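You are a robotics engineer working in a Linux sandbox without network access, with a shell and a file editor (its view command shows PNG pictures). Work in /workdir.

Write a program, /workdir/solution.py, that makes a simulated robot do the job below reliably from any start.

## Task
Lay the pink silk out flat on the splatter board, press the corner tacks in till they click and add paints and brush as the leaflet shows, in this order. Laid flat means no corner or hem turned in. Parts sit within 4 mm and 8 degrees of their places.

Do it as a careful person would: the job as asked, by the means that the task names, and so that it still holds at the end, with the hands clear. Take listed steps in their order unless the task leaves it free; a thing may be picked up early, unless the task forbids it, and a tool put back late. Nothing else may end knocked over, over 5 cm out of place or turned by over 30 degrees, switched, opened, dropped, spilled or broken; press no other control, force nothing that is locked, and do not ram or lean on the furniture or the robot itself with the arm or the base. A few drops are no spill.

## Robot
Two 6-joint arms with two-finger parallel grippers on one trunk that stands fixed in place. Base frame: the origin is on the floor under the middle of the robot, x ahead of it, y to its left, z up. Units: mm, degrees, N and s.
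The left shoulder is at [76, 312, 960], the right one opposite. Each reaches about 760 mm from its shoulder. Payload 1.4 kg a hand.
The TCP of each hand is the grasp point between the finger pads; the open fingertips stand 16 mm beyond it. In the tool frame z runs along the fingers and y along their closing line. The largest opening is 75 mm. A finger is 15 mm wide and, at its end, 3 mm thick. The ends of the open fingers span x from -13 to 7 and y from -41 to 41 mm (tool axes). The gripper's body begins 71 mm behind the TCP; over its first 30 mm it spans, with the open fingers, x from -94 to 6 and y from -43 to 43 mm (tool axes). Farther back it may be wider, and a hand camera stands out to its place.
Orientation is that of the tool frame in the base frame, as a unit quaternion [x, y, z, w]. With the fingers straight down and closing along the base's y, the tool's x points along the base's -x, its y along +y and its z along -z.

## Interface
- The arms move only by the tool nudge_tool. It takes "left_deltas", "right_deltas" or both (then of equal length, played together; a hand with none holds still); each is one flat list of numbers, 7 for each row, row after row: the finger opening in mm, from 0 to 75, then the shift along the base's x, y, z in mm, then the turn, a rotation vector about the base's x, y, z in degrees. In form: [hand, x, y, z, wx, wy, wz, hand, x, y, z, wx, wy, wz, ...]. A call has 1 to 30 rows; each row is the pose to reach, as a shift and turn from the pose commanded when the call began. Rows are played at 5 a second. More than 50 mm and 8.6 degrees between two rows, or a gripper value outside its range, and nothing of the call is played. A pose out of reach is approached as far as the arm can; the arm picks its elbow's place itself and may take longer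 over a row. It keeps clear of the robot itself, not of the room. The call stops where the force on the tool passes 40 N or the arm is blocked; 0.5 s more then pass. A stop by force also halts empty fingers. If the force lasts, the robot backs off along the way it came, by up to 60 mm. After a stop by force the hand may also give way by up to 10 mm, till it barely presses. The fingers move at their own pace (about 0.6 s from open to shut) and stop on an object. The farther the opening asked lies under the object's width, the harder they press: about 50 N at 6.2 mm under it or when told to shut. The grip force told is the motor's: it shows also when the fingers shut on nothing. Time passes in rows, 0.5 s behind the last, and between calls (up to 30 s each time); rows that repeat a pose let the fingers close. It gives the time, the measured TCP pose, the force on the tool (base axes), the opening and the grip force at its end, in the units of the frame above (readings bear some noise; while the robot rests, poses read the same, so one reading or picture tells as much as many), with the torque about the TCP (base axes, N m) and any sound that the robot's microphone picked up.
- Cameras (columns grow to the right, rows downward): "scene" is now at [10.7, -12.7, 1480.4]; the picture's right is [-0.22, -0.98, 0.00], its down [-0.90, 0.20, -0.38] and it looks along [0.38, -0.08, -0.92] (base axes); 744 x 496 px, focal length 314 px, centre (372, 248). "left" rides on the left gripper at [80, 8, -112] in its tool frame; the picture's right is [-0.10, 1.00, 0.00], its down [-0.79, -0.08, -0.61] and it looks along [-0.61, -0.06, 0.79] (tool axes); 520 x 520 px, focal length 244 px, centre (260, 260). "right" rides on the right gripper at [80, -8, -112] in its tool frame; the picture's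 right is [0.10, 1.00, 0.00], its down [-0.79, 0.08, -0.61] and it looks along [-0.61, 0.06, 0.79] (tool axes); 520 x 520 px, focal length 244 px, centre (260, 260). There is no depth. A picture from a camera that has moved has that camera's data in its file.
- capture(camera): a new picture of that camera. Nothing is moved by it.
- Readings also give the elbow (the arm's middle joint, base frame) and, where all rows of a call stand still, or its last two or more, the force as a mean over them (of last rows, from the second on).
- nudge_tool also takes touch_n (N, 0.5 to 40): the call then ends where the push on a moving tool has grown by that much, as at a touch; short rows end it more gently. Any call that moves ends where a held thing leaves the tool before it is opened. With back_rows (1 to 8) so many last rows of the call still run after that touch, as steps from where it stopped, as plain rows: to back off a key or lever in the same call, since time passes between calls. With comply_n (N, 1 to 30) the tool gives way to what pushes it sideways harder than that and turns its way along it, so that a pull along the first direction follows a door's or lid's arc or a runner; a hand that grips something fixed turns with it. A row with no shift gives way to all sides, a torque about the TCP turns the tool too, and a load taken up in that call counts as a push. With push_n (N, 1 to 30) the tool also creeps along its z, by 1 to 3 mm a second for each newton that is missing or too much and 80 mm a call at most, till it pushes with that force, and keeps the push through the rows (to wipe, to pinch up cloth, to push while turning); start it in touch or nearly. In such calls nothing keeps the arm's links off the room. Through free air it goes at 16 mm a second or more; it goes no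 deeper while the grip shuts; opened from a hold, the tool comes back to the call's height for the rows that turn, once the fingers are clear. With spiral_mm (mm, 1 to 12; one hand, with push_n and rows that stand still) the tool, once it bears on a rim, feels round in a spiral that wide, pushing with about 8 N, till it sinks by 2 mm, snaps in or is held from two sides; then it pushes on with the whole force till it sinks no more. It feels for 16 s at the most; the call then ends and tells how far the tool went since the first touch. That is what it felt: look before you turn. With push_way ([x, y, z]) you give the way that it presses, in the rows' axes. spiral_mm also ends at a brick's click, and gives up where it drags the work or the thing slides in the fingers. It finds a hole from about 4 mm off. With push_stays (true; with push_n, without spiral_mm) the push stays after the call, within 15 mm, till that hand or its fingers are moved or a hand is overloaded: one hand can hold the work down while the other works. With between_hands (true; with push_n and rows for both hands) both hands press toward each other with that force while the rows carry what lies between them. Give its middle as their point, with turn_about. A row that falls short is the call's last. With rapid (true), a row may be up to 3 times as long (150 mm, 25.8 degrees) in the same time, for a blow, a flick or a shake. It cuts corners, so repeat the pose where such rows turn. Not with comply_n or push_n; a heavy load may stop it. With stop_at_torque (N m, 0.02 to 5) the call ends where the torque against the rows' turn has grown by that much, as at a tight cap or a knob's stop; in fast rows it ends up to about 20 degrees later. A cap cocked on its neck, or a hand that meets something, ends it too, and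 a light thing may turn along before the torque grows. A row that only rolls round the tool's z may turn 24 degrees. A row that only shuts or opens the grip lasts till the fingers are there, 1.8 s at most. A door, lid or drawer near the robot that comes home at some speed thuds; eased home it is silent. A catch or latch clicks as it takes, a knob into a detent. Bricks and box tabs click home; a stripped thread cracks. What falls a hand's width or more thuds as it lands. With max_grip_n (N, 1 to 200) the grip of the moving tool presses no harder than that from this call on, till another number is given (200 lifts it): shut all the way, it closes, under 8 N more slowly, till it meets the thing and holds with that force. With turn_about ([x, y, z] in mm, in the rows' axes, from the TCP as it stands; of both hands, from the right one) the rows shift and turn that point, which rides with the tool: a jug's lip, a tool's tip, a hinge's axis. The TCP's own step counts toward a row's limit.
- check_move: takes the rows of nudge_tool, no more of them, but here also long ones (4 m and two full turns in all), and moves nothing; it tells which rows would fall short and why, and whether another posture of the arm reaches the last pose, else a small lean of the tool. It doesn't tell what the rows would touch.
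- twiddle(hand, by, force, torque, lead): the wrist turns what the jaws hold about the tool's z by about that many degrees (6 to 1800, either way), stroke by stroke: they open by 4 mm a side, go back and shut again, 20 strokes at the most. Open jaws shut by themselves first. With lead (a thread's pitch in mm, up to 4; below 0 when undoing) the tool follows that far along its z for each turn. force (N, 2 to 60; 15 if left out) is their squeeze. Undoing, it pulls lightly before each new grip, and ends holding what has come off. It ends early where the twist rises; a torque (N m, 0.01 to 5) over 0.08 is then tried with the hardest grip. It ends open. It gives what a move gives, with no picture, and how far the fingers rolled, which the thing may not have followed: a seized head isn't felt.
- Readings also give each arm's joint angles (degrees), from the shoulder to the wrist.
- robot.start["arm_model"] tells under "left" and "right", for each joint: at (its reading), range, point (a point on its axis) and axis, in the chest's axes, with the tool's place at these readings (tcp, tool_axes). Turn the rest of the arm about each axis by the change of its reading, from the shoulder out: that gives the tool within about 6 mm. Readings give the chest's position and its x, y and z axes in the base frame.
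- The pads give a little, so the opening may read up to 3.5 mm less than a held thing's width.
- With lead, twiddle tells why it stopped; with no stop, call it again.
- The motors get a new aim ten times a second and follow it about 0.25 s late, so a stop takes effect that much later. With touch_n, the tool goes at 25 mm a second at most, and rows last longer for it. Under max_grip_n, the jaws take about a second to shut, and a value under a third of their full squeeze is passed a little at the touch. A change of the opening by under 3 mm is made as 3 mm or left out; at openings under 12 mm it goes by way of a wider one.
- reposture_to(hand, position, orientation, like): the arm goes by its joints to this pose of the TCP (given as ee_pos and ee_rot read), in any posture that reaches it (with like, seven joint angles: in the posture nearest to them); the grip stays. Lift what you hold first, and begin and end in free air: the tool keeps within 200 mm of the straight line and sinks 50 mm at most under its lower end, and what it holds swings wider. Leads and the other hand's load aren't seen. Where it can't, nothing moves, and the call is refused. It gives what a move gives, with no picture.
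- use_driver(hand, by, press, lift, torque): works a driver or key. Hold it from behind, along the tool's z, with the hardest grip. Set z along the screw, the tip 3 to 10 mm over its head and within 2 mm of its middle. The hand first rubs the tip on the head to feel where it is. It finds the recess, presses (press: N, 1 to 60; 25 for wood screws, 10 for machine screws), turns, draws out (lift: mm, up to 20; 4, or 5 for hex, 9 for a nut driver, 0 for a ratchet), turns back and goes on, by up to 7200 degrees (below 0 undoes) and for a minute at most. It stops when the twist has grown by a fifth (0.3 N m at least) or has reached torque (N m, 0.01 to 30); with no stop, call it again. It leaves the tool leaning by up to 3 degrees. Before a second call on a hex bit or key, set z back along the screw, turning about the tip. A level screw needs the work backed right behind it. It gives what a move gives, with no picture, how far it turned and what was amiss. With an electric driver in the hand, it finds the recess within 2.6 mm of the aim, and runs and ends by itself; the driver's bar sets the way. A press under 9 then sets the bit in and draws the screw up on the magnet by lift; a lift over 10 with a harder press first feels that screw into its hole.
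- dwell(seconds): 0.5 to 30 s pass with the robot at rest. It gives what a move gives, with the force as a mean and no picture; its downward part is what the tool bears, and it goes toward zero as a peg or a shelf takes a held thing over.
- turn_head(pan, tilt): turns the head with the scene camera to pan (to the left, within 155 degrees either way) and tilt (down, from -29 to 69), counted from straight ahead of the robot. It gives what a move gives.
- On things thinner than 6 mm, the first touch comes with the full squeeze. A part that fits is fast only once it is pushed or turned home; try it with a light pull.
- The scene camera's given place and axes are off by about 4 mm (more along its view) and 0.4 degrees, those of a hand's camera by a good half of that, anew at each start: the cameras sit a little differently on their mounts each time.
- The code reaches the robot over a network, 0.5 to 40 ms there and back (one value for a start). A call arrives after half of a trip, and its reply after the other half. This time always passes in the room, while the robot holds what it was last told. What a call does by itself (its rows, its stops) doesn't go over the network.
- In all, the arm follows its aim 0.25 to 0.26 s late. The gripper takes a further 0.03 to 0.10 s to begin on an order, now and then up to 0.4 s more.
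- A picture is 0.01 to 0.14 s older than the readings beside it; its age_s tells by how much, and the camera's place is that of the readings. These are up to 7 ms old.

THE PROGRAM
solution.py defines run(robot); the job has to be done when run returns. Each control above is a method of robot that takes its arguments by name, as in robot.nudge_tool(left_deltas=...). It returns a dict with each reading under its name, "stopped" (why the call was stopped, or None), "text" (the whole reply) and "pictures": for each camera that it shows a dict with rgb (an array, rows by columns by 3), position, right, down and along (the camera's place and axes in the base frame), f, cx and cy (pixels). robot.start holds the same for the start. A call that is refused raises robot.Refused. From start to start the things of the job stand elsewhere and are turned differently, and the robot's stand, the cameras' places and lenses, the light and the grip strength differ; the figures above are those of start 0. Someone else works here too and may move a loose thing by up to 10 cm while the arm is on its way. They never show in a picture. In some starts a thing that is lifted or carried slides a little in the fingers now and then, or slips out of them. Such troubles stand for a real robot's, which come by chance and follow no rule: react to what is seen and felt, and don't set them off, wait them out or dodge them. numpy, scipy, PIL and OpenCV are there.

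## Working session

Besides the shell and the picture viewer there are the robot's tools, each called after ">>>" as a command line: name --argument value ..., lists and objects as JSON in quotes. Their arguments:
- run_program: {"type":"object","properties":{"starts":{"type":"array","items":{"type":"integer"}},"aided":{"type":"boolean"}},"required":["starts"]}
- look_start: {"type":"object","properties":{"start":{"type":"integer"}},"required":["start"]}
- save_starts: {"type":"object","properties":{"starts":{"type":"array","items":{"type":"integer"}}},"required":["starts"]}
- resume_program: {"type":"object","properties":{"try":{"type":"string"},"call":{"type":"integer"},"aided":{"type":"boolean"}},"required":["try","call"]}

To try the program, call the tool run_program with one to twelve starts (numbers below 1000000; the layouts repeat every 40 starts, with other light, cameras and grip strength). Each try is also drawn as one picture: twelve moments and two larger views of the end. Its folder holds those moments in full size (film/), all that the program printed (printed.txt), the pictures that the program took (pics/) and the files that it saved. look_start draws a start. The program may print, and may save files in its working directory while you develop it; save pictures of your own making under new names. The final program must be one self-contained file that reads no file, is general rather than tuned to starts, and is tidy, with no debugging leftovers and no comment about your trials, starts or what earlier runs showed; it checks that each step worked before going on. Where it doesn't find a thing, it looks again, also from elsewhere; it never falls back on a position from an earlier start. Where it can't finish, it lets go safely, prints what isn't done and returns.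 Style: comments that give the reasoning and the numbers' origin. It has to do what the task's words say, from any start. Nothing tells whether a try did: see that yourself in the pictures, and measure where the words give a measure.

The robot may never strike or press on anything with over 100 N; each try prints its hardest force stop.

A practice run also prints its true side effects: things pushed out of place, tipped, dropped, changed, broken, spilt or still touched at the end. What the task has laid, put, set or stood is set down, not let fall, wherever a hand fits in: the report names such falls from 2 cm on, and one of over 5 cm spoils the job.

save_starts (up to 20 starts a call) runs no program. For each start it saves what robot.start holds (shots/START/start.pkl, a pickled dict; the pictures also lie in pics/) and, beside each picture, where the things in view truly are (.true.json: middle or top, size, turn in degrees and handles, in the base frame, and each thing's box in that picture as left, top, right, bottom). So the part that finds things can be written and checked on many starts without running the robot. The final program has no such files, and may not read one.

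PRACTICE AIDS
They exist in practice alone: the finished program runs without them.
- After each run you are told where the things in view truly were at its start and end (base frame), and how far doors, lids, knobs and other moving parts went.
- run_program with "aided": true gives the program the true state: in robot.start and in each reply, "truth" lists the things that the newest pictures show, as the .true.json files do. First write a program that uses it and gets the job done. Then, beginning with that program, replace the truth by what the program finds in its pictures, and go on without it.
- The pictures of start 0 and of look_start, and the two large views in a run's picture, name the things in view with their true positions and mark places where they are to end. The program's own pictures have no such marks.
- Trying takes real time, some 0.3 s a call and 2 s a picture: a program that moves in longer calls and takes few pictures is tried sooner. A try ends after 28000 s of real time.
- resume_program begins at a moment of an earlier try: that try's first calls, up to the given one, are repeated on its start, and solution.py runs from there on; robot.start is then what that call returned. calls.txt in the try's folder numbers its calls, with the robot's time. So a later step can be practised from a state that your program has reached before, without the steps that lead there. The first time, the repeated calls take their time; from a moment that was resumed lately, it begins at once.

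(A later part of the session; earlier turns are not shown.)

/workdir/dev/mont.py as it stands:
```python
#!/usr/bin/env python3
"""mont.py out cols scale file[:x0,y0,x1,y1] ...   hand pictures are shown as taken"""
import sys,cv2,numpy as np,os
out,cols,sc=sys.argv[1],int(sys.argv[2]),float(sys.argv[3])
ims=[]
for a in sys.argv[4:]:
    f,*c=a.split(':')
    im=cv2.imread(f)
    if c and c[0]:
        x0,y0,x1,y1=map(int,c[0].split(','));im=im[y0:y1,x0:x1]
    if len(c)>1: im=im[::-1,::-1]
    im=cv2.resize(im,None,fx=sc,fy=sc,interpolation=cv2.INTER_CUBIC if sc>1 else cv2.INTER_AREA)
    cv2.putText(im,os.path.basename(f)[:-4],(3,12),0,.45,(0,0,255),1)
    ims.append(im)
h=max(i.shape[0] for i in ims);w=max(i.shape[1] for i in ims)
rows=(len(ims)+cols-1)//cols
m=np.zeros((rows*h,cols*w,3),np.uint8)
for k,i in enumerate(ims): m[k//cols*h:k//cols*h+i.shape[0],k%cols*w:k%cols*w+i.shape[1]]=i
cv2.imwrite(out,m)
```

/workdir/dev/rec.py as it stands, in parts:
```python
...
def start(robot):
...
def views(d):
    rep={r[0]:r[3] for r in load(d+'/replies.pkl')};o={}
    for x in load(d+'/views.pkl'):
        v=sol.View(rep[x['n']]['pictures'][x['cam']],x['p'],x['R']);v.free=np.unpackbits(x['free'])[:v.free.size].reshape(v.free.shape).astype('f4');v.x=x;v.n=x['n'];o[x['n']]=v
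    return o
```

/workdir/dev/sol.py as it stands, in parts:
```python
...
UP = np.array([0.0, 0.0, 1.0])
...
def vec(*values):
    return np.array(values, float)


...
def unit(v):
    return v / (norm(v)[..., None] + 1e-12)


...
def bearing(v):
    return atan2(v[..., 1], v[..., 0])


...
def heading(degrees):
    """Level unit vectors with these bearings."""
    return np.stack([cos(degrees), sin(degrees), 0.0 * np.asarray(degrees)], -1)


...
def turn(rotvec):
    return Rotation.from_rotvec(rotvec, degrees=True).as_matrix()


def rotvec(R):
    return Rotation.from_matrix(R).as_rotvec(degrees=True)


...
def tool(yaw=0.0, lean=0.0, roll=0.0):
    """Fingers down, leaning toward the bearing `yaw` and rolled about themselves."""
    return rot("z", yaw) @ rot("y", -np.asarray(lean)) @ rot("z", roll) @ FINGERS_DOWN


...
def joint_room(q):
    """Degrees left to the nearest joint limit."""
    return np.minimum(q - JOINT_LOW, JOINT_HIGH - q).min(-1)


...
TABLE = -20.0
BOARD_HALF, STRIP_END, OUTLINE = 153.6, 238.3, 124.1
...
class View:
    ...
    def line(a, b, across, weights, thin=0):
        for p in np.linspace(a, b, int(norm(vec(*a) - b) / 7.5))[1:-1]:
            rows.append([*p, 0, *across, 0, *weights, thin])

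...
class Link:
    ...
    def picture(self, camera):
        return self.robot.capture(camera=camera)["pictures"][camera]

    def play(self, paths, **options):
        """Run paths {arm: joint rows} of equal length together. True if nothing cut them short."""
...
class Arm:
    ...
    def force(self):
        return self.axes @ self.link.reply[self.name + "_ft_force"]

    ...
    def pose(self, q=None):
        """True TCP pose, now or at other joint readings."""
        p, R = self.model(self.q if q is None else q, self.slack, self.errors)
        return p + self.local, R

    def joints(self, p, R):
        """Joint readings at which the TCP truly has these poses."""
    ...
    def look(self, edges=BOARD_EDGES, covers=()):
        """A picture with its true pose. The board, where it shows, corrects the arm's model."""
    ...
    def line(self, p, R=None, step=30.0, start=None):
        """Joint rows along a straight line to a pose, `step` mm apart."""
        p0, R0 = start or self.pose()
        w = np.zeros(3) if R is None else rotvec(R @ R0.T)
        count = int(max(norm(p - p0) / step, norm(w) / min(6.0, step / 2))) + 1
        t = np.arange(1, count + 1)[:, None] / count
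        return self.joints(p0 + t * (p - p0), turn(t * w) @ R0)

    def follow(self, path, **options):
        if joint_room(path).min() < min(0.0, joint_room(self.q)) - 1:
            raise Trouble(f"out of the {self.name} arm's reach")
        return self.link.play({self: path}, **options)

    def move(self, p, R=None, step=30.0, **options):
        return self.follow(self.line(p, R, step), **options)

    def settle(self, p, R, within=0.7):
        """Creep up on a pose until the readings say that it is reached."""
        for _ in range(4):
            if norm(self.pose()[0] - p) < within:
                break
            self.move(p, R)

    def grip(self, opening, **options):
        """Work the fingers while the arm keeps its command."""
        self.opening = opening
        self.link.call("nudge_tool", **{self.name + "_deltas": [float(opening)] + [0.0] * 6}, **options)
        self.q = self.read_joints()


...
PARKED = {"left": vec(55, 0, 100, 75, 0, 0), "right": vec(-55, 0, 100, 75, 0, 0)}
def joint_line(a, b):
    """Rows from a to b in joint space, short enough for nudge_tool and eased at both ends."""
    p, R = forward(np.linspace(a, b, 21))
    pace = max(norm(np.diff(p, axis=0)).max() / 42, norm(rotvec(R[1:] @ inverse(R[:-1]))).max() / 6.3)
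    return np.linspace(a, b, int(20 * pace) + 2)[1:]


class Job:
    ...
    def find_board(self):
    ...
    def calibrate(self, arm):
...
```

View /workdir/v/a.png

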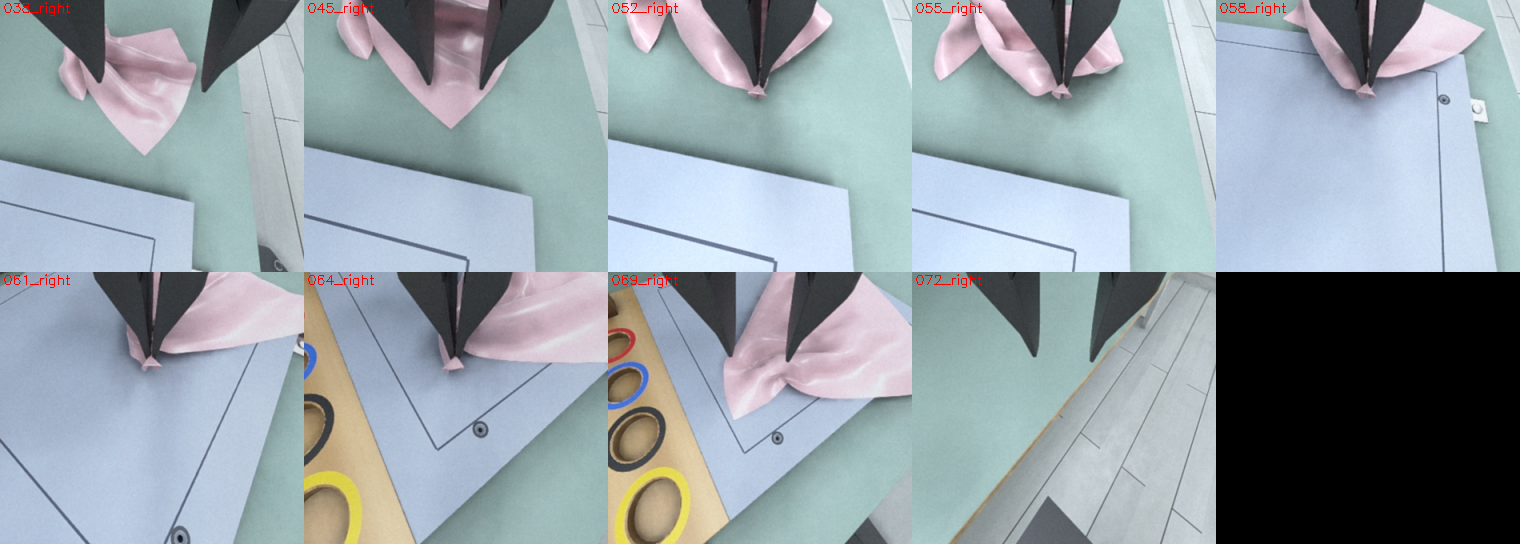

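View /workdir/v/b.png

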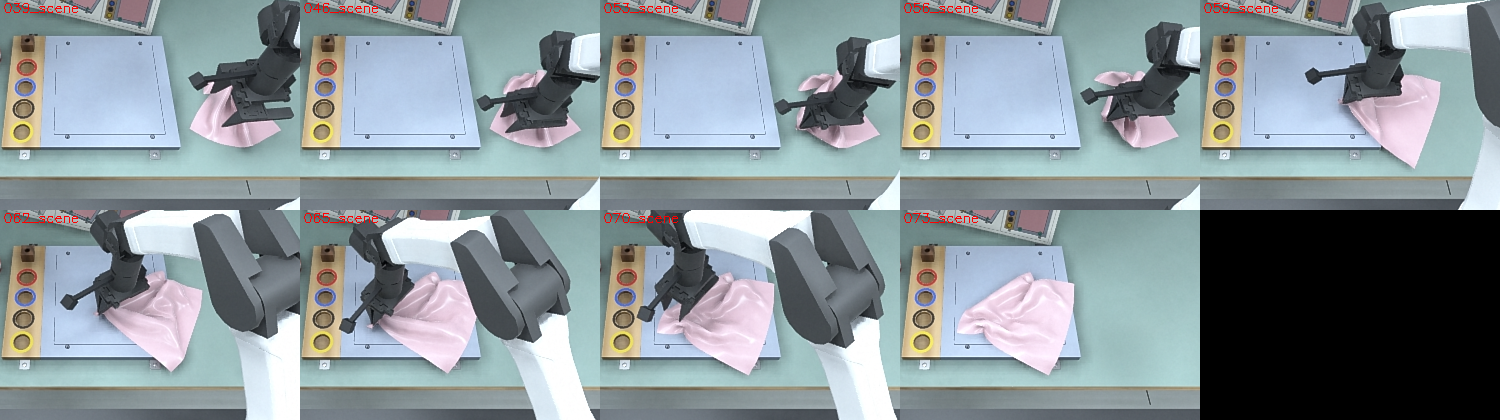

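```bash
cd /workdir
cat > solution.py <<'E'
import sys; sys.path.insert(0,'/workdir/dev')
import rec,sol
from sol import *
def run(robot):
    robot=rec.start(robot);log=sol.log
    silk=lambda:[t for t in robot.truth if t['name']=='pink silk'][0]
    B=np.array(silk()['centre'])+[37,301,3]
    j=Job(robot);j.find_board()
    for a in (j.left,j.right):
        j.calibrate(a)
        if a is j.left:a.follow(joint_line(a.q,PARKED[a.name]))
    L,Rt=j.left,j.right
    def show(t,*arms):
        for a in arms:a.look()
        j.link.picture('scene');s=silk();log(t,[(a.pose()[0],a.width,a.force) for a in arms],(np.array(s['own_corners'])-B).astype(int).tolist(),s['lies_open'])
    def pinch(a,c,yaw,lean):
        R=tool(yaw,lean);c=c-R@vec(4,0,16)
        a.opening=32
        a.follow(joint_line(a.q,a.joints(c+UP*70,R)))
        a.move(c+UP*15,R);a.settle(c+UP*15,R)
        a.touching=True
        a.move(c-UP*5,R,step=7);log(a.pose()[0]-c,a.force)
        a.grip(0)
        a.move(c+UP*20,R,step=15);a.touching=False;log(a.width)
    c=np.array(silk()['own_corners'][3])-B
    c=c+heading(-85)*26;c[2]=TABLE
    pinch(Rt,c,-70,0)
    Rt.move(vec(-50,-150,50),tool(-60),step=20)
    Rt.move(vec(0,-50,40),tool(-40,5),step=20)
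    Rt.move(vec(-50,50,20),tool(-30,5),step=20);Rt.grip(45);Rt.move(vec(-60,30,70))
    Rt.follow(joint_line(Rt.q,PARKED['right']));show('dragged')
    C=np.array(silk()['own_corners'])-B;m=np.array(silk()['centre'])-B
    for a,c,yaw in((L,C[3],-50),(Rt,C[2],15)):
        d=unit((m-c)*[1,1,0]);log('bis',bearing(d));c=c+d*26;c[2]=0 if abs(c[:2]).max()<BOARD_HALF else TABLE
        pinch(a,c,yaw,20 if a is L else 5)
    def both(x,z,lean,half=96,step=20,y=0):
        T={L:(vec(x,y+half,z),tool(-30,lean)),Rt:(vec(x,y-half,z),tool(30,lean))}
        T={a:(p-R@vec(2,0,12),R) for a,(p,R) in T.items()}
        n=max(len(a.line(*T[a],step=step)) for a in T);t=np.arange(1,n+1)[:,None]/n;P={}
        for a,(p,R) in T.items():
            p0,R0=a.pose();P[a]=a.joints(p0+t*(p-p0),turn(t*rotvec(R@R0.T))@R0)
        j.link.play(P)
    both(-90,70,25,85);show('up',L,Rt)
    both(-20,250,60,90);show('hang',L,Rt)
    both(145,250,75,98);show('far',L,Rt)
    both(140,225,75,98);both(100,190,68,98);both(40,140,55,98);show('mid',L,Rt)
    both(-35,68,35,98);both(-75,20,25,98);show('low',L,Rt)
    both(-90,8,20,100);show('low',L,Rt)
    both(-100,6,20,102);show('low',L,Rt)
    both(-100,5,20,105);show('low',L,Rt)
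    L.grip(36);Rt.grip(36);show('open',L,Rt)
    both(-100,60,25,105);show('off',L,Rt)
    for a in (L,Rt):a.follow(joint_line(a.q,PARKED[a.name]))
    show('end')
E
```

```text
(no output)
```

>>> run_program --starts '[1]' --aided true

```text
start 1: the program crashed; ended at 64 s after 44 calls; force stops 0; side effects: none; picture: runs/008_start1/film.png
truly, at the start (base frame, mm): pink silk middle [413.0, -391.0, 757.0], its own corners [[439.0, -329.0, 740.0], [452.0, -459.0, 740.0], [343.0, -491.0, 740.0], [347.0, -278.0, 742.0]], 43% lying open; splatter board top [450.0, -90.0, 760.0], turned -90.0 degrees; red paint pot middle [544.0, 197.0, 760.0], turned -78.0 degrees; blue paint pot middle [614.0, 269.0, 760.0], turned -70.0 degrees; black paint pot middle [479.0, 217.0, 760.0], turned -177.0 degrees; yellow paint pot middle [549.0, 267.0, 760.0], turned -92.0 degrees; white splatter brush middle [426.0, 385.0, 754.0], turned -94.0 degrees; silk tack middle [621.0, 368.0, 759.0], turned -79.0 degrees; silk tack middle [451.0, 283.0, 759.0], turned 42.0 degrees; silk tack middle [288.0, 192.0, 764.0], turned 179.0 degrees; silk tack middle [289.0, 370.0, 759.0], turned -43.0 degrees; brush rest middle [420.0, 386.0, 747.0], turned -94.0 degrees; tack block middle [331.0, 252.0, 749.0], turned -87.0 degrees
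truly, at the end (base frame, mm): pink silk middle [411.0, -388.0, 757.0], its own corners [[444.0, -323.0, 740.0], [455.0, -458.0, 743.0], [338.0, -488.0, 740.0], [348.0, -268.0, 741.0]], 45% lying open; splatter board top [450.0, -90.0, 760.0], turned -90.0 degrees; red paint pot middle [544.0, 197.0, 760.0], turned -78.0 degrees; blue paint pot middle [614.0, 269.0, 760.0], turned -70.0 degrees; black paint pot middle [479.0, 217.0, 760.0], turned -177.0 degrees; yellow paint pot middle [549.0, 267.0, 760.0], turned -92.0 degrees; white splatter brush middle [426.0, 385.0, 754.0], turned -94.0 degrees; silk tack middle [621.0, 368.0, 759.0], turned -79.0 degrees; silk tack middle [451.0, 283.0, 759.0], turned 42.0 degrees; silk tack middle [288.0, 192.0, 764.0], turned 179.0 degrees; silk tack middle [289.0, 370.0, 759.0], turned -43.0 degrees; brush rest middle [420.0, 386.0, 747.0], turned -94.0 degrees; tack block middle [331.0, 252.0, 749.0], turned -87.0 degrees
Traceback (most recent call last):
  File "solution.py", line 35, in run
    pinch(a,c,yaw,20 if a is L else 5)
    ~~~~~^^^^^^^^^^^^^^^^^^^^^^^^^^^^^
  File "solution.py", line 19, in pinch
    a.follow(joint_line(a.q,a.joints(c+UP*70,R)))
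    ~~~~~~~~^^^^^^^^^^^^^^^^^^^^^^^^^^^^^^^^^^^^^
  File "/workdir/dev/sol.py", line 627, in follow
    raise Trouble(f"out of the {self.name} arm's reach")
sol.Trouble: out of the left arm's reach
```

```bash
cd /workdir; cat > dev/o <<'E'
#!/bin/bash
# dev/o run-prefix : print logs compactly
for f in /workdir/runs/$1*/out.txt; do echo "== $(basename $(dirname $f))"; sed -E 's/array\(//g; s/np.float64\(//g; s/([0-9]\.[0-9][0-9])[0-9]+/\1/g; s/ +/ /g; s/\[ /[/g' $f | cut -c1-${2:-260}; done
E
chmod +x dev/o; dev/o 008;  P=runs/008_start1/film; dev/mont.py v/a.png 4 1 $(ls $P/*.png | tail -8 | sed 's/$/:300,170,600,380/')
```

```text
== 008_start1
[35 52s] [0.5 0.2 1.5] [-0.8 -1.5 8.4]
[37 54s] 0.0
[44 64s] dragged [] [[-6, -233, -20], [5, -368, -17], [-112, -398, -20], [-102, -178, -19]] 0.45
[44 64s] bis -62.3
```

```bash
cd /workdir; cp solution.py dev/exp_lay.py; cat > solution.py <<'E'
import sys; sys.path.insert(0,'/workdir/dev')
import rec,sol
from sol import *
def run(robot):
    robot=rec.start(robot);log=sol.log
    silk=lambda:[t for t in robot.truth if t['name']=='pink silk'][0]
    B=np.array(silk()['centre'])+[37,301,3]
    j=Job(robot);j.find_board();a=j.right;j.calibrate(a)
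    rng=np.random.default_rng(int(robot.start['pictures']['scene']['f']*10))
    for k in range(24):
        j.link.picture('scene')
        C=np.array(silk()['own_corners'])-B;m=np.array(silk()['centre'])-B
        i=2 if k%2 else 3
        c=C[i];b=bearing(m-c)+(-22 if i==3 else -8)
        op=rng.choice([24,32,40,50]);ins=op/2+rng.choice([6,12,20]);dep=rng.choice([0,2,5]);dy=rng.choice([0,0,25]);lean=rng.choice([0,0,20])
        c=c+heading(b)*ins;c[2]=TABLE;R=tool(b-np.sign(b)*dy,lean);c=c-R@vec(6*(lean>0),0,16)
        if joint_room(a.joints(c,R))<3 or joint_room(a.joints(c+UP*70,R))<3 or c[1]>-185: continue
        a.opening=op
        a.follow(joint_line(a.q,a.joints(c+UP*70,R)))
        a.move(c+UP*12,R);a.settle(c+UP*12,R,1)
        a.touching=True
        a.move(c-UP*dep,R,step=7);f=a.force[2];z=(a.pose()[0]-c)[2];j.link.picture('right')
        a.grip(0);w=a.width
        a.move(c+UP*15,R,step=15);a.touching=False;j.link.picture('right')
        log('i',i,'op',op,'ins',ins-op/2,'dep',dep,'dy',dy,'lean',lean,'f',f,'z',z,'w',w,a.width,'cz',silk()['own_corners'][i][2]-740)
        a.move(c+UP*3,R);a.grip(50);a.move(c+UP*70,R)
E
```

```text
(no output)
```

>>> run_program --starts '[1,9]' --aided true

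```text
start 1: the program ran to its end; ended at 335 s after 300 calls; force stops 0; side effects: none; picture: runs/009_start1/film.png
truly, at the start (base frame, mm): pink silk middle [413.0, -391.0, 757.0], its own corners [[439.0, -329.0, 740.0], [452.0, -459.0, 740.0], [343.0, -491.0, 740.0], [347.0, -278.0, 742.0]], 43% lying open; splatter board top [450.0, -90.0, 760.0], turned -90.0 degrees; red paint pot middle [544.0, 197.0, 760.0], turned -78.0 degrees; blue paint pot middle [614.0, 269.0, 760.0], turned -70.0 degrees; black paint pot middle [479.0, 217.0, 760.0], turned -177.0 degrees; yellow paint pot middle [549.0, 267.0, 760.0], turned -92.0 degrees; white splatter brush middle [426.0, 385.0, 754.0], turned -94.0 degrees; silk tack middle [621.0, 368.0, 759.0], turned -79.0 degrees; silk tack middle [451.0, 283.0, 759.0], turned 42.0 degrees; silk tack middle [288.0, 192.0, 764.0], turned 179.0 degrees; silk tack middle [289.0, 370.0, 759.0], turned -43.0 degrees; brush rest middle [420.0, 386.0, 747.0], turned -94.0 degrees; tack block middle [331.0, 252.0, 749.0], turned -87.0 degrees
truly, at the end (base frame, mm): pink silk middle [352.0, -377.0, 743.0], its own corners [[485.0, -272.0, 740.0], [450.0, -514.0, 741.0], [217.0, -472.0, 737.0], [241.0, -252.0, 746.0]], 93% lying open; splatter board top [450.0, -90.0, 760.0], turned -90.0 degrees; red paint pot middle [544.0, 197.0, 760.0], turned -78.0 degrees; blue paint pot middle [614.0, 269.0, 760.0], turned -70.0 degrees; black paint pot middle [479.0, 217.0, 760.0], turned -177.0 degrees; yellow paint pot middle [549.0, 267.0, 760.0], turned -92.0 degrees; white splatter brush middle [426.0, 385.0, 754.0], turned -94.0 degrees; silk tack middle [621.0, 368.0, 759.0], turned -79.0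 degrees; silk tack middle [451.0, 283.0, 759.0], turned 42.0 degrees; silk tack middle [288.0, 192.0, 764.0], turned 179.0 degrees; silk tack middle [289.0, 370.0, 759.0], turned -43.0 degrees; brush rest middle [420.0, 386.0, 747.0], turned -94.0 degrees; tack block middle [331.0, 252.0, 749.0], turned -87.0 degrees

start 9: the program ran to its end; ended at 323 s after 310 calls; force stops 0; side effects: none; picture: runs/009_start9/film.png
truly, at the start (base frame, mm): pink silk middle [363.0, -341.0, 757.0], its own corners [[389.0, -279.0, 740.0], [402.0, -408.0, 740.0], [293.0, -440.0, 740.0], [297.0, -228.0, 742.0]], 43% lying open; splatter board top [400.0, -40.0, 760.0], turned -90.0 degrees; red paint pot middle [474.0, 332.0, 760.0], turned 143.0 degrees; blue paint pot middle [549.0, 405.0, 760.0], turned -168.0 degrees; black paint pot middle [408.0, 356.0, 760.0], turned -23.0 degrees; yellow paint pot middle [240.0, 436.0, 760.0], turned -78.0 degrees; white splatter brush middle [376.0, 425.0, 754.0], turned -106.0 degrees; silk tack middle [275.0, 215.0, 757.0], turned -6.0 degrees; silk tack middle [226.0, 336.0, 756.0], turned 62.0 degrees; silk tack middle [556.0, 253.0, 759.0], turned 94.0 degrees; silk tack middle [414.0, 222.0, 759.0], turned 118.0 degrees; tack block middle [296.0, 312.0, 749.0], turned -91.0 degrees; brush rest middle [370.0, 428.0, 747.0], turned -106.0 degrees
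truly, at the end (base frame, mm): pink silk middle [330.0, -348.0, 746.0], its own corners [[449.0, -261.0, 742.0], [457.0, -437.0, 741.0], [213.0, -467.0, 743.0], [221.0, -222.0, 744.0]], 82% lying open; splatter board top [400.0, -40.0, 760.0], turned -90.0 degrees; red paint pot middle [474.0, 332.0, 760.0], turned 143.0 degrees; blue paint pot middle [549.0, 405.0, 760.0], turned -168.0 degrees; black paint pot middle [408.0, 356.0, 760.0], turned -23.0 degrees; yellow paint pot middle [240.0, 436.0, 760.0], turned -78.0 degrees; white splatter brush middle [376.0, 425.0, 754.0], turned -106.0 degrees; silk tack middle [275.0, 215.0, 757.0], turned -6.0 degrees; silk tack middle [226.0, 336.0, 756.0], turned 62.0 degrees; silk tack middle [556.0, 253.0, 759.0], turned 94.0 degrees; silk tack middle [414.0, 222.0, 759.0], turned 118.0 degrees; brush rest middle [370.0, 428.0, 747.0], turned -106.0 degrees; tack block middle [296.0, 312.0, 749.0], turned -91.0 degrees
```

```bash
cd /workdir; dev/o 009;  P=runs/009_start1/pics; dev/mont.py v/a.png 12 0.8 $(ls $P/*right.png | tail -n +8 | sed 's/$/:180,150,340,310:r/')
```

```text
== 009_start1
[28 39s] i 3 op 40 ins 12.0 dep 2 dy 0 lean 0 f 5.8 z 2.44 w 2.1 2.1 cz 23.0
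[40 51s] i 2 op 40 ins 12.0 dep 0 dy 0 lean 0 f 5.3 z 1.84 w 1.7 1.7 cz 25.0
[53 67s] i 3 op 50 ins 12.0 dep 0 dy 25 lean 0 f 4.0 z 2.33 w 2.1 2.1 cz 1.0
[67 78s] i 2 op 40 ins 20.0 dep 2 dy 25 lean 0 f 3.9 z 2.01 w 1.7 1.5 cz 16.0
[79 94s] i 3 op 40 ins 12.0 dep 2 dy 0 lean 20 f 9.8 z 1.96 w 1.7 1.7 cz 11.0
[91 105s] i 2 op 24 ins 6.0 dep 2 dy 25 lean 0 f 5.3 z 2.07 w 0.0 0.0 cz 0.0
[102 119s] i 3 op 40 ins 6.0 dep 0 dy 25 lean 0 f 4.9 z 2.28 w 1.9 1.9 cz 4.0
[116 131s] i 2 op 50 ins 20.0 dep 0 dy 0 lean 0 f 1.8 z 2.53 w 1.7 1.7 cz 25.0
[131 146s] i 3 op 50 ins 12.0 dep 5 dy 25 lean 20 f 8.7 z 2.01 w 1.7 1.7 cz 19.0
[145 163s] i 2 op 50 ins 12.0 dep 5 dy 0 lean 0 f 6.5 z 1.88 w 2.3 2.3 cz 18.0
[156 179s] i 3 op 40 ins 6.0 dep 0 dy 0 lean 0 f 4.3 z 2.4 w 1.9 1.7 cz 21.0
[167 194s] i 2 op 24 ins 20.0 dep 2 dy 0 lean 20 f 7.0 z 2.48 w 1.9 1.9 cz 22.0
[179 202s] i 2 op 24 ins 12.0 dep 2 dy 0 lean 20 f 7.3 z 2.57 w 0.0 0.0 cz 0.0
[193 219s] i 3 op 32 ins 12.0 dep 2 dy 0 lean 0 f 7.9 z 2.22 w 0.4 0.4 cz 20.0
[205 235s] i 2 op 24 ins 12.0 dep 2 dy 25 lean 20 f 10.0 z 2.6 w 1.9 1.9 cz 21.0
[220 254s] i 3 op 50 ins 12.0 dep 5 dy 0 lean 0 f 9.6 z 1.93 w 2.3 2.3 cz 33.0
[233 270s] i 2 op 50 ins 12.0 dep 0 dy 0 lean 20 f 5.7 z 2.6 w 2.1 2.1 cz 26.0
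[249 281s] i 2 op 32 ins 12.0 dep 5 dy 0 lean 20 f 13.6 z 2.23 w 1.7 1.7 cz 36.0
[260 291s] i 3 op 40 ins 6.0 dep 5 dy 25 lean 20 f 19.6 z 1.56 w 1.5 1.5 cz 3.0
[273 304s] i 2 op 50 ins 20.0 dep 5 dy 0 lean 0 f 9.2 z 1.85 w 1.7 1.7 cz 29.0
[285 316s] i 3 op 50 ins 6.0 dep 2 dy 0 lean 0 f 11.9 z 2.03 w 1.7 1.7 cz 37.0
[297 332s] i 2 op 50 ins 12.0 dep 5 dy 0 lean 0 f 11.5 z 2.02 w 2.3 2.3 cz 34.0
== 009_start9
[28 39s] i 3 op 50 ins 20.0 dep 2 dy 0 lean 0 f 9.1 z 1.44 w 1.8 1.8 cz 28.0
[42 52s] i 2 op 24 ins 12.0 dep 5 dy 25 lean 0 f 7.2 z 1.67 w 1.2 1.2 cz 2.0
[54 63s] i 3 op 24 ins 12.0 dep 5 dy 0 lean 0 f 12.0 z 1.43 w 0.0 0.0 cz 1.0
[68 77s] i 2 op 50 ins 6.0 dep 0 dy 0 lean 0 f 2.9 z 1.45 w 1.8 1.8 cz 15.0
[79 88s] i 3 op 24 ins 12.0 dep 5 dy 25 lean 20 f 15.0 z 1.6 w 0.0 0.0 cz 3.0
[92 105s] i 2 op 24 ins 20.0 dep 5 dy 0 lean 0 f 7.0 z 1.83 w 0.0 0.0 cz 0.0
[106 118s] i 3 op 40 ins 6.0 dep 2 dy 25 lean 0 f 7.1 z 1.49 w 1.6 1.6 cz 5.0
[120 135s] i 2 op 32 ins 6.0 dep 2 dy 0 lean 0 f 8.6 z 1.63 w 2.2 2.0 cz 20.0
[134 149s] i 2 op 40 ins 12.0 dep 0 dy 0 lean 20 f 9.4 z 2.37 w 2.0 2.0 cz 24.0
[146 165s] i 3 op 40 ins 12.0 dep 5 dy 25 lean 0 f 9.0 z 1.43 w 2.0 2.0 cz 8.0
[157 176s] i 2 op 32 ins 6.0 dep 5 dy 0 lean 20 f 16.5 z 1.28 w 1.6 1.6 cz 14.0
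[171 190s] i 3 op 24 ins 6.0 dep 5 dy 0 lean 20 f 10.8 z 1.51 w 0.0 0.0 cz 4.0
[186 204s] i 2 op 50 ins 20.0 dep 0 dy 0 lean 20 f 8.1 z 2.1 w 1.8 1.8 cz 30.0
[198 220s] i 3 op 50 ins 20.0 dep 0 dy 25 lean 0 f 3.4 z 1.57 w 2.4 2.2 cz 36.0
 [204] None right hand out of reach, approached as far as the arm can: row 2 (row 2: the arm would meet the robot's body; short by 22.0 mm and 0.0 degrees)
 [205] None right hand out of reach, approached as far as the arm can: row 1 (row 1: the arm would meet the robot's body; short by 24.0 mm and 0.0 degrees)
 [206] None right hand out of reach, approached as far as the arm can: row 1 (row 1: the arm would meet the robot's body; short by 24.0 mm and 1.0 degrees)
 [207] None right hand out of reach, approached as far as the arm can: row 1 (row 1: the arm would meet the robot's body; short by 24.0 mm and 1.0 degrees)
 [208] None right hand out of reach, approached as far as the arm can: row 1 (row 1: the arm would meet the robot's body; short by 24.0 mm and 1.0 degrees)
 [209] None right hand out of reach, approached as far as the arm can: row 1 (row 1: the arm would meet the robot's body; short by 10.0 mm and 1.0 degrees)
 [212] None right hand out of reach, approached as far as the arm can: row 1 (row 1: the arm would meet the robot's body; short by 13.0 mm and 1.0 degrees)
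[213 232s] i 2 op 40 ins 6.0 dep 2 dy 25 lean 20 f 0.7 z 32.1 w 0.0 0.0 cz 2.0
 [214] None right hand out of reach, approached as far as the arm can: row 1 (row 1: the arm would meet the robot's body; short by 31.0 mm and 1.0 degrees)
[226 244s] i 3 op 40 ins 6.0 dep 2 dy 0 lean 0 f 9.4 z 1.52 w 1.6 1.6 cz 40.0
 [232] None right hand out of reach, approached as far as the arm can: row 2 (row 2: the arm would meet the robot's body; short by 4.0 mm and 0.0 degrees)
 [233] None right hand out of reach, approached as far as the arm can: row 1 (row 1: the arm would meet the robot's body; short by 9.0 mm and 1.0 degrees)
 [234] None right hand out of reach, approached as far as the arm can: row 1 (row 1: the arm would meet the robot's body; short by 9.0 mm and 1.0 degrees)
 [235] None right hand out of reach, approached as far as the arm can: row 1 (row 1: the arm would meet the robot's body; short by 8.0 mm and 1.0 degrees)
 [236] None right hand out of reach, approached as far as the arm can: row 1 (row 1: the arm would meet the robot's body; short by 8.0 mm and 1.0 degrees)
 [237] None right hand out of reach, approached as far as the arm can: row 1 (row 1: the arm would meet the robot's body; short by 10.0 mm and 1.0 degrees)
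 [240] None right hand out of reach, approached as far as the arm can: row 1 (row 1: the arm would meet the robot's body; short by 3.0 mm and 1.0 degrees)
[241 257s] i 2 op 24 ins 12.0 dep 2 dy 25 lean 20 f 1.4 z 14.68 w 0.0 0.0 cz 2.0
 [242] None right hand out of reach, approached as far as the arm can: row 1 (row 1: the arm would meet the robot's body; short by 14.0 mm and 1.0 degrees)
[254 271s] i 2 op 40 ins 6.0 dep 2 dy 0 lean 0 f 7.8 z 1.35 w 2.0 2.0 cz 21.0
[267 284s] i 3 op 32 ins 6.0 dep 0 dy 0 lean 0 f 8.7 z 1.48 w 1.6 1.6 cz 29.0
[281 297s] i 2 op 24 ins 20.0 dep 2 dy 0 lean 0 f 9.4 z 1.75 w 1.6 1.6 cz 22.0
 [287] None right hand out of reach, approached as far as the arm can: row 2 (row 2: the arm would meet the robot's body; short by 4.0 mm and 0.0 degrees)
 [288] None right hand out of reach, approached as far as the arm can: row 1 (row 1: the arm would meet the robot's body; short by 28.0 mm and 1.0 degrees)
 [289] None right hand out of reach, approached as far as the arm can: row 1 (row 1: the arm would meet the robot's body; short by 29.0 mm and 1.0 degrees)
 [290] None right hand out of reach, approached as far as the arm can: row 1 (row 1: the arm would meet the robot's body; short by 27.0 mm and 1.0 degrees)
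 [291] None right hand out of reach, approached as far as the arm can: row 1 (row 1: the arm would meet the robot's body; short by 28.0 mm and 1.0 degrees)
 [292] None right hand out of reach, approached as far as the arm can: row 1 (row 1: the arm would meet the robot's body; short by 10.0 mm and 1.0 degrees)
 [295] None right hand out of reach, approached as far as the arm can: row 1 (row 1: the arm would meet the robot's body; short by 16.0 mm and 1.0 degrees)
[296 310s] i 3 op 32 ins 12.0 dep 5 dy 25 lean 20 f 0.8 z 36.14 w 0.0 0.0 cz 4.0
 [297] None right hand out of reach, approached as far as the arm can: row 1 (row 1: the arm would meet the robot's body; short by 18.0 mm and 1.0 degrees)
[307 320s] i 2 op 24 ins 20.0 dep 2 dy 0 lean 0 f 12.6 z 1.99 w 1.4 1.2 cz 19.0
```

View /workdir/v/a.png

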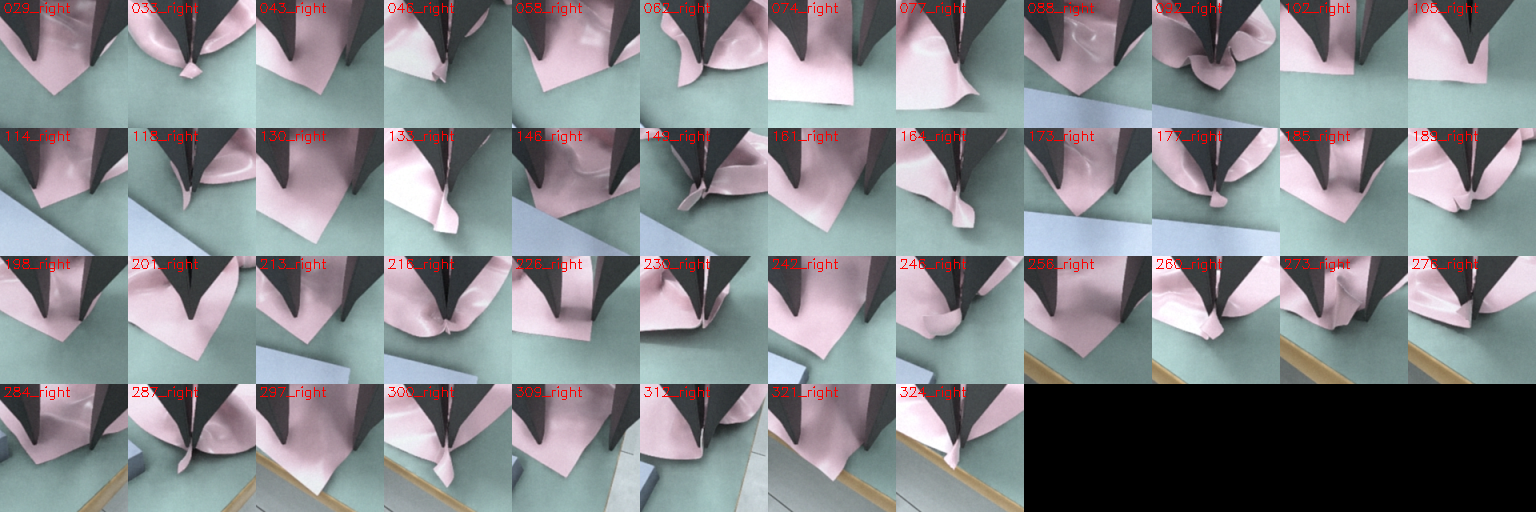

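```bash
cd /workdir && ls dev dev/src runs && wc -l dev/src/*
```

```text
dev:
__pycache__
ba.py
build.sh
cal.pkl
cal2.pkl
cols.py
exp_lay.py
fit.py
k.py
kin0.py
mont.py
o
rec.py
rect.py
sol.py
src
survey.py
t1.py
tips.py
trk.py

dev/src:
10_geometry.py
20_board.py
40_arm.py
60_job.py

runs:
002_start1
004_start0
005_start13
005_start2
005_start35
006_start22
006_start27
007_start1
008_start1
009_start1
009_start9
  158 dev/src/10_geometry.py
  228 dev/src/20_board.py
  260 dev/src/40_arm.py
   51 dev/src/60_job.py
  697 total
```

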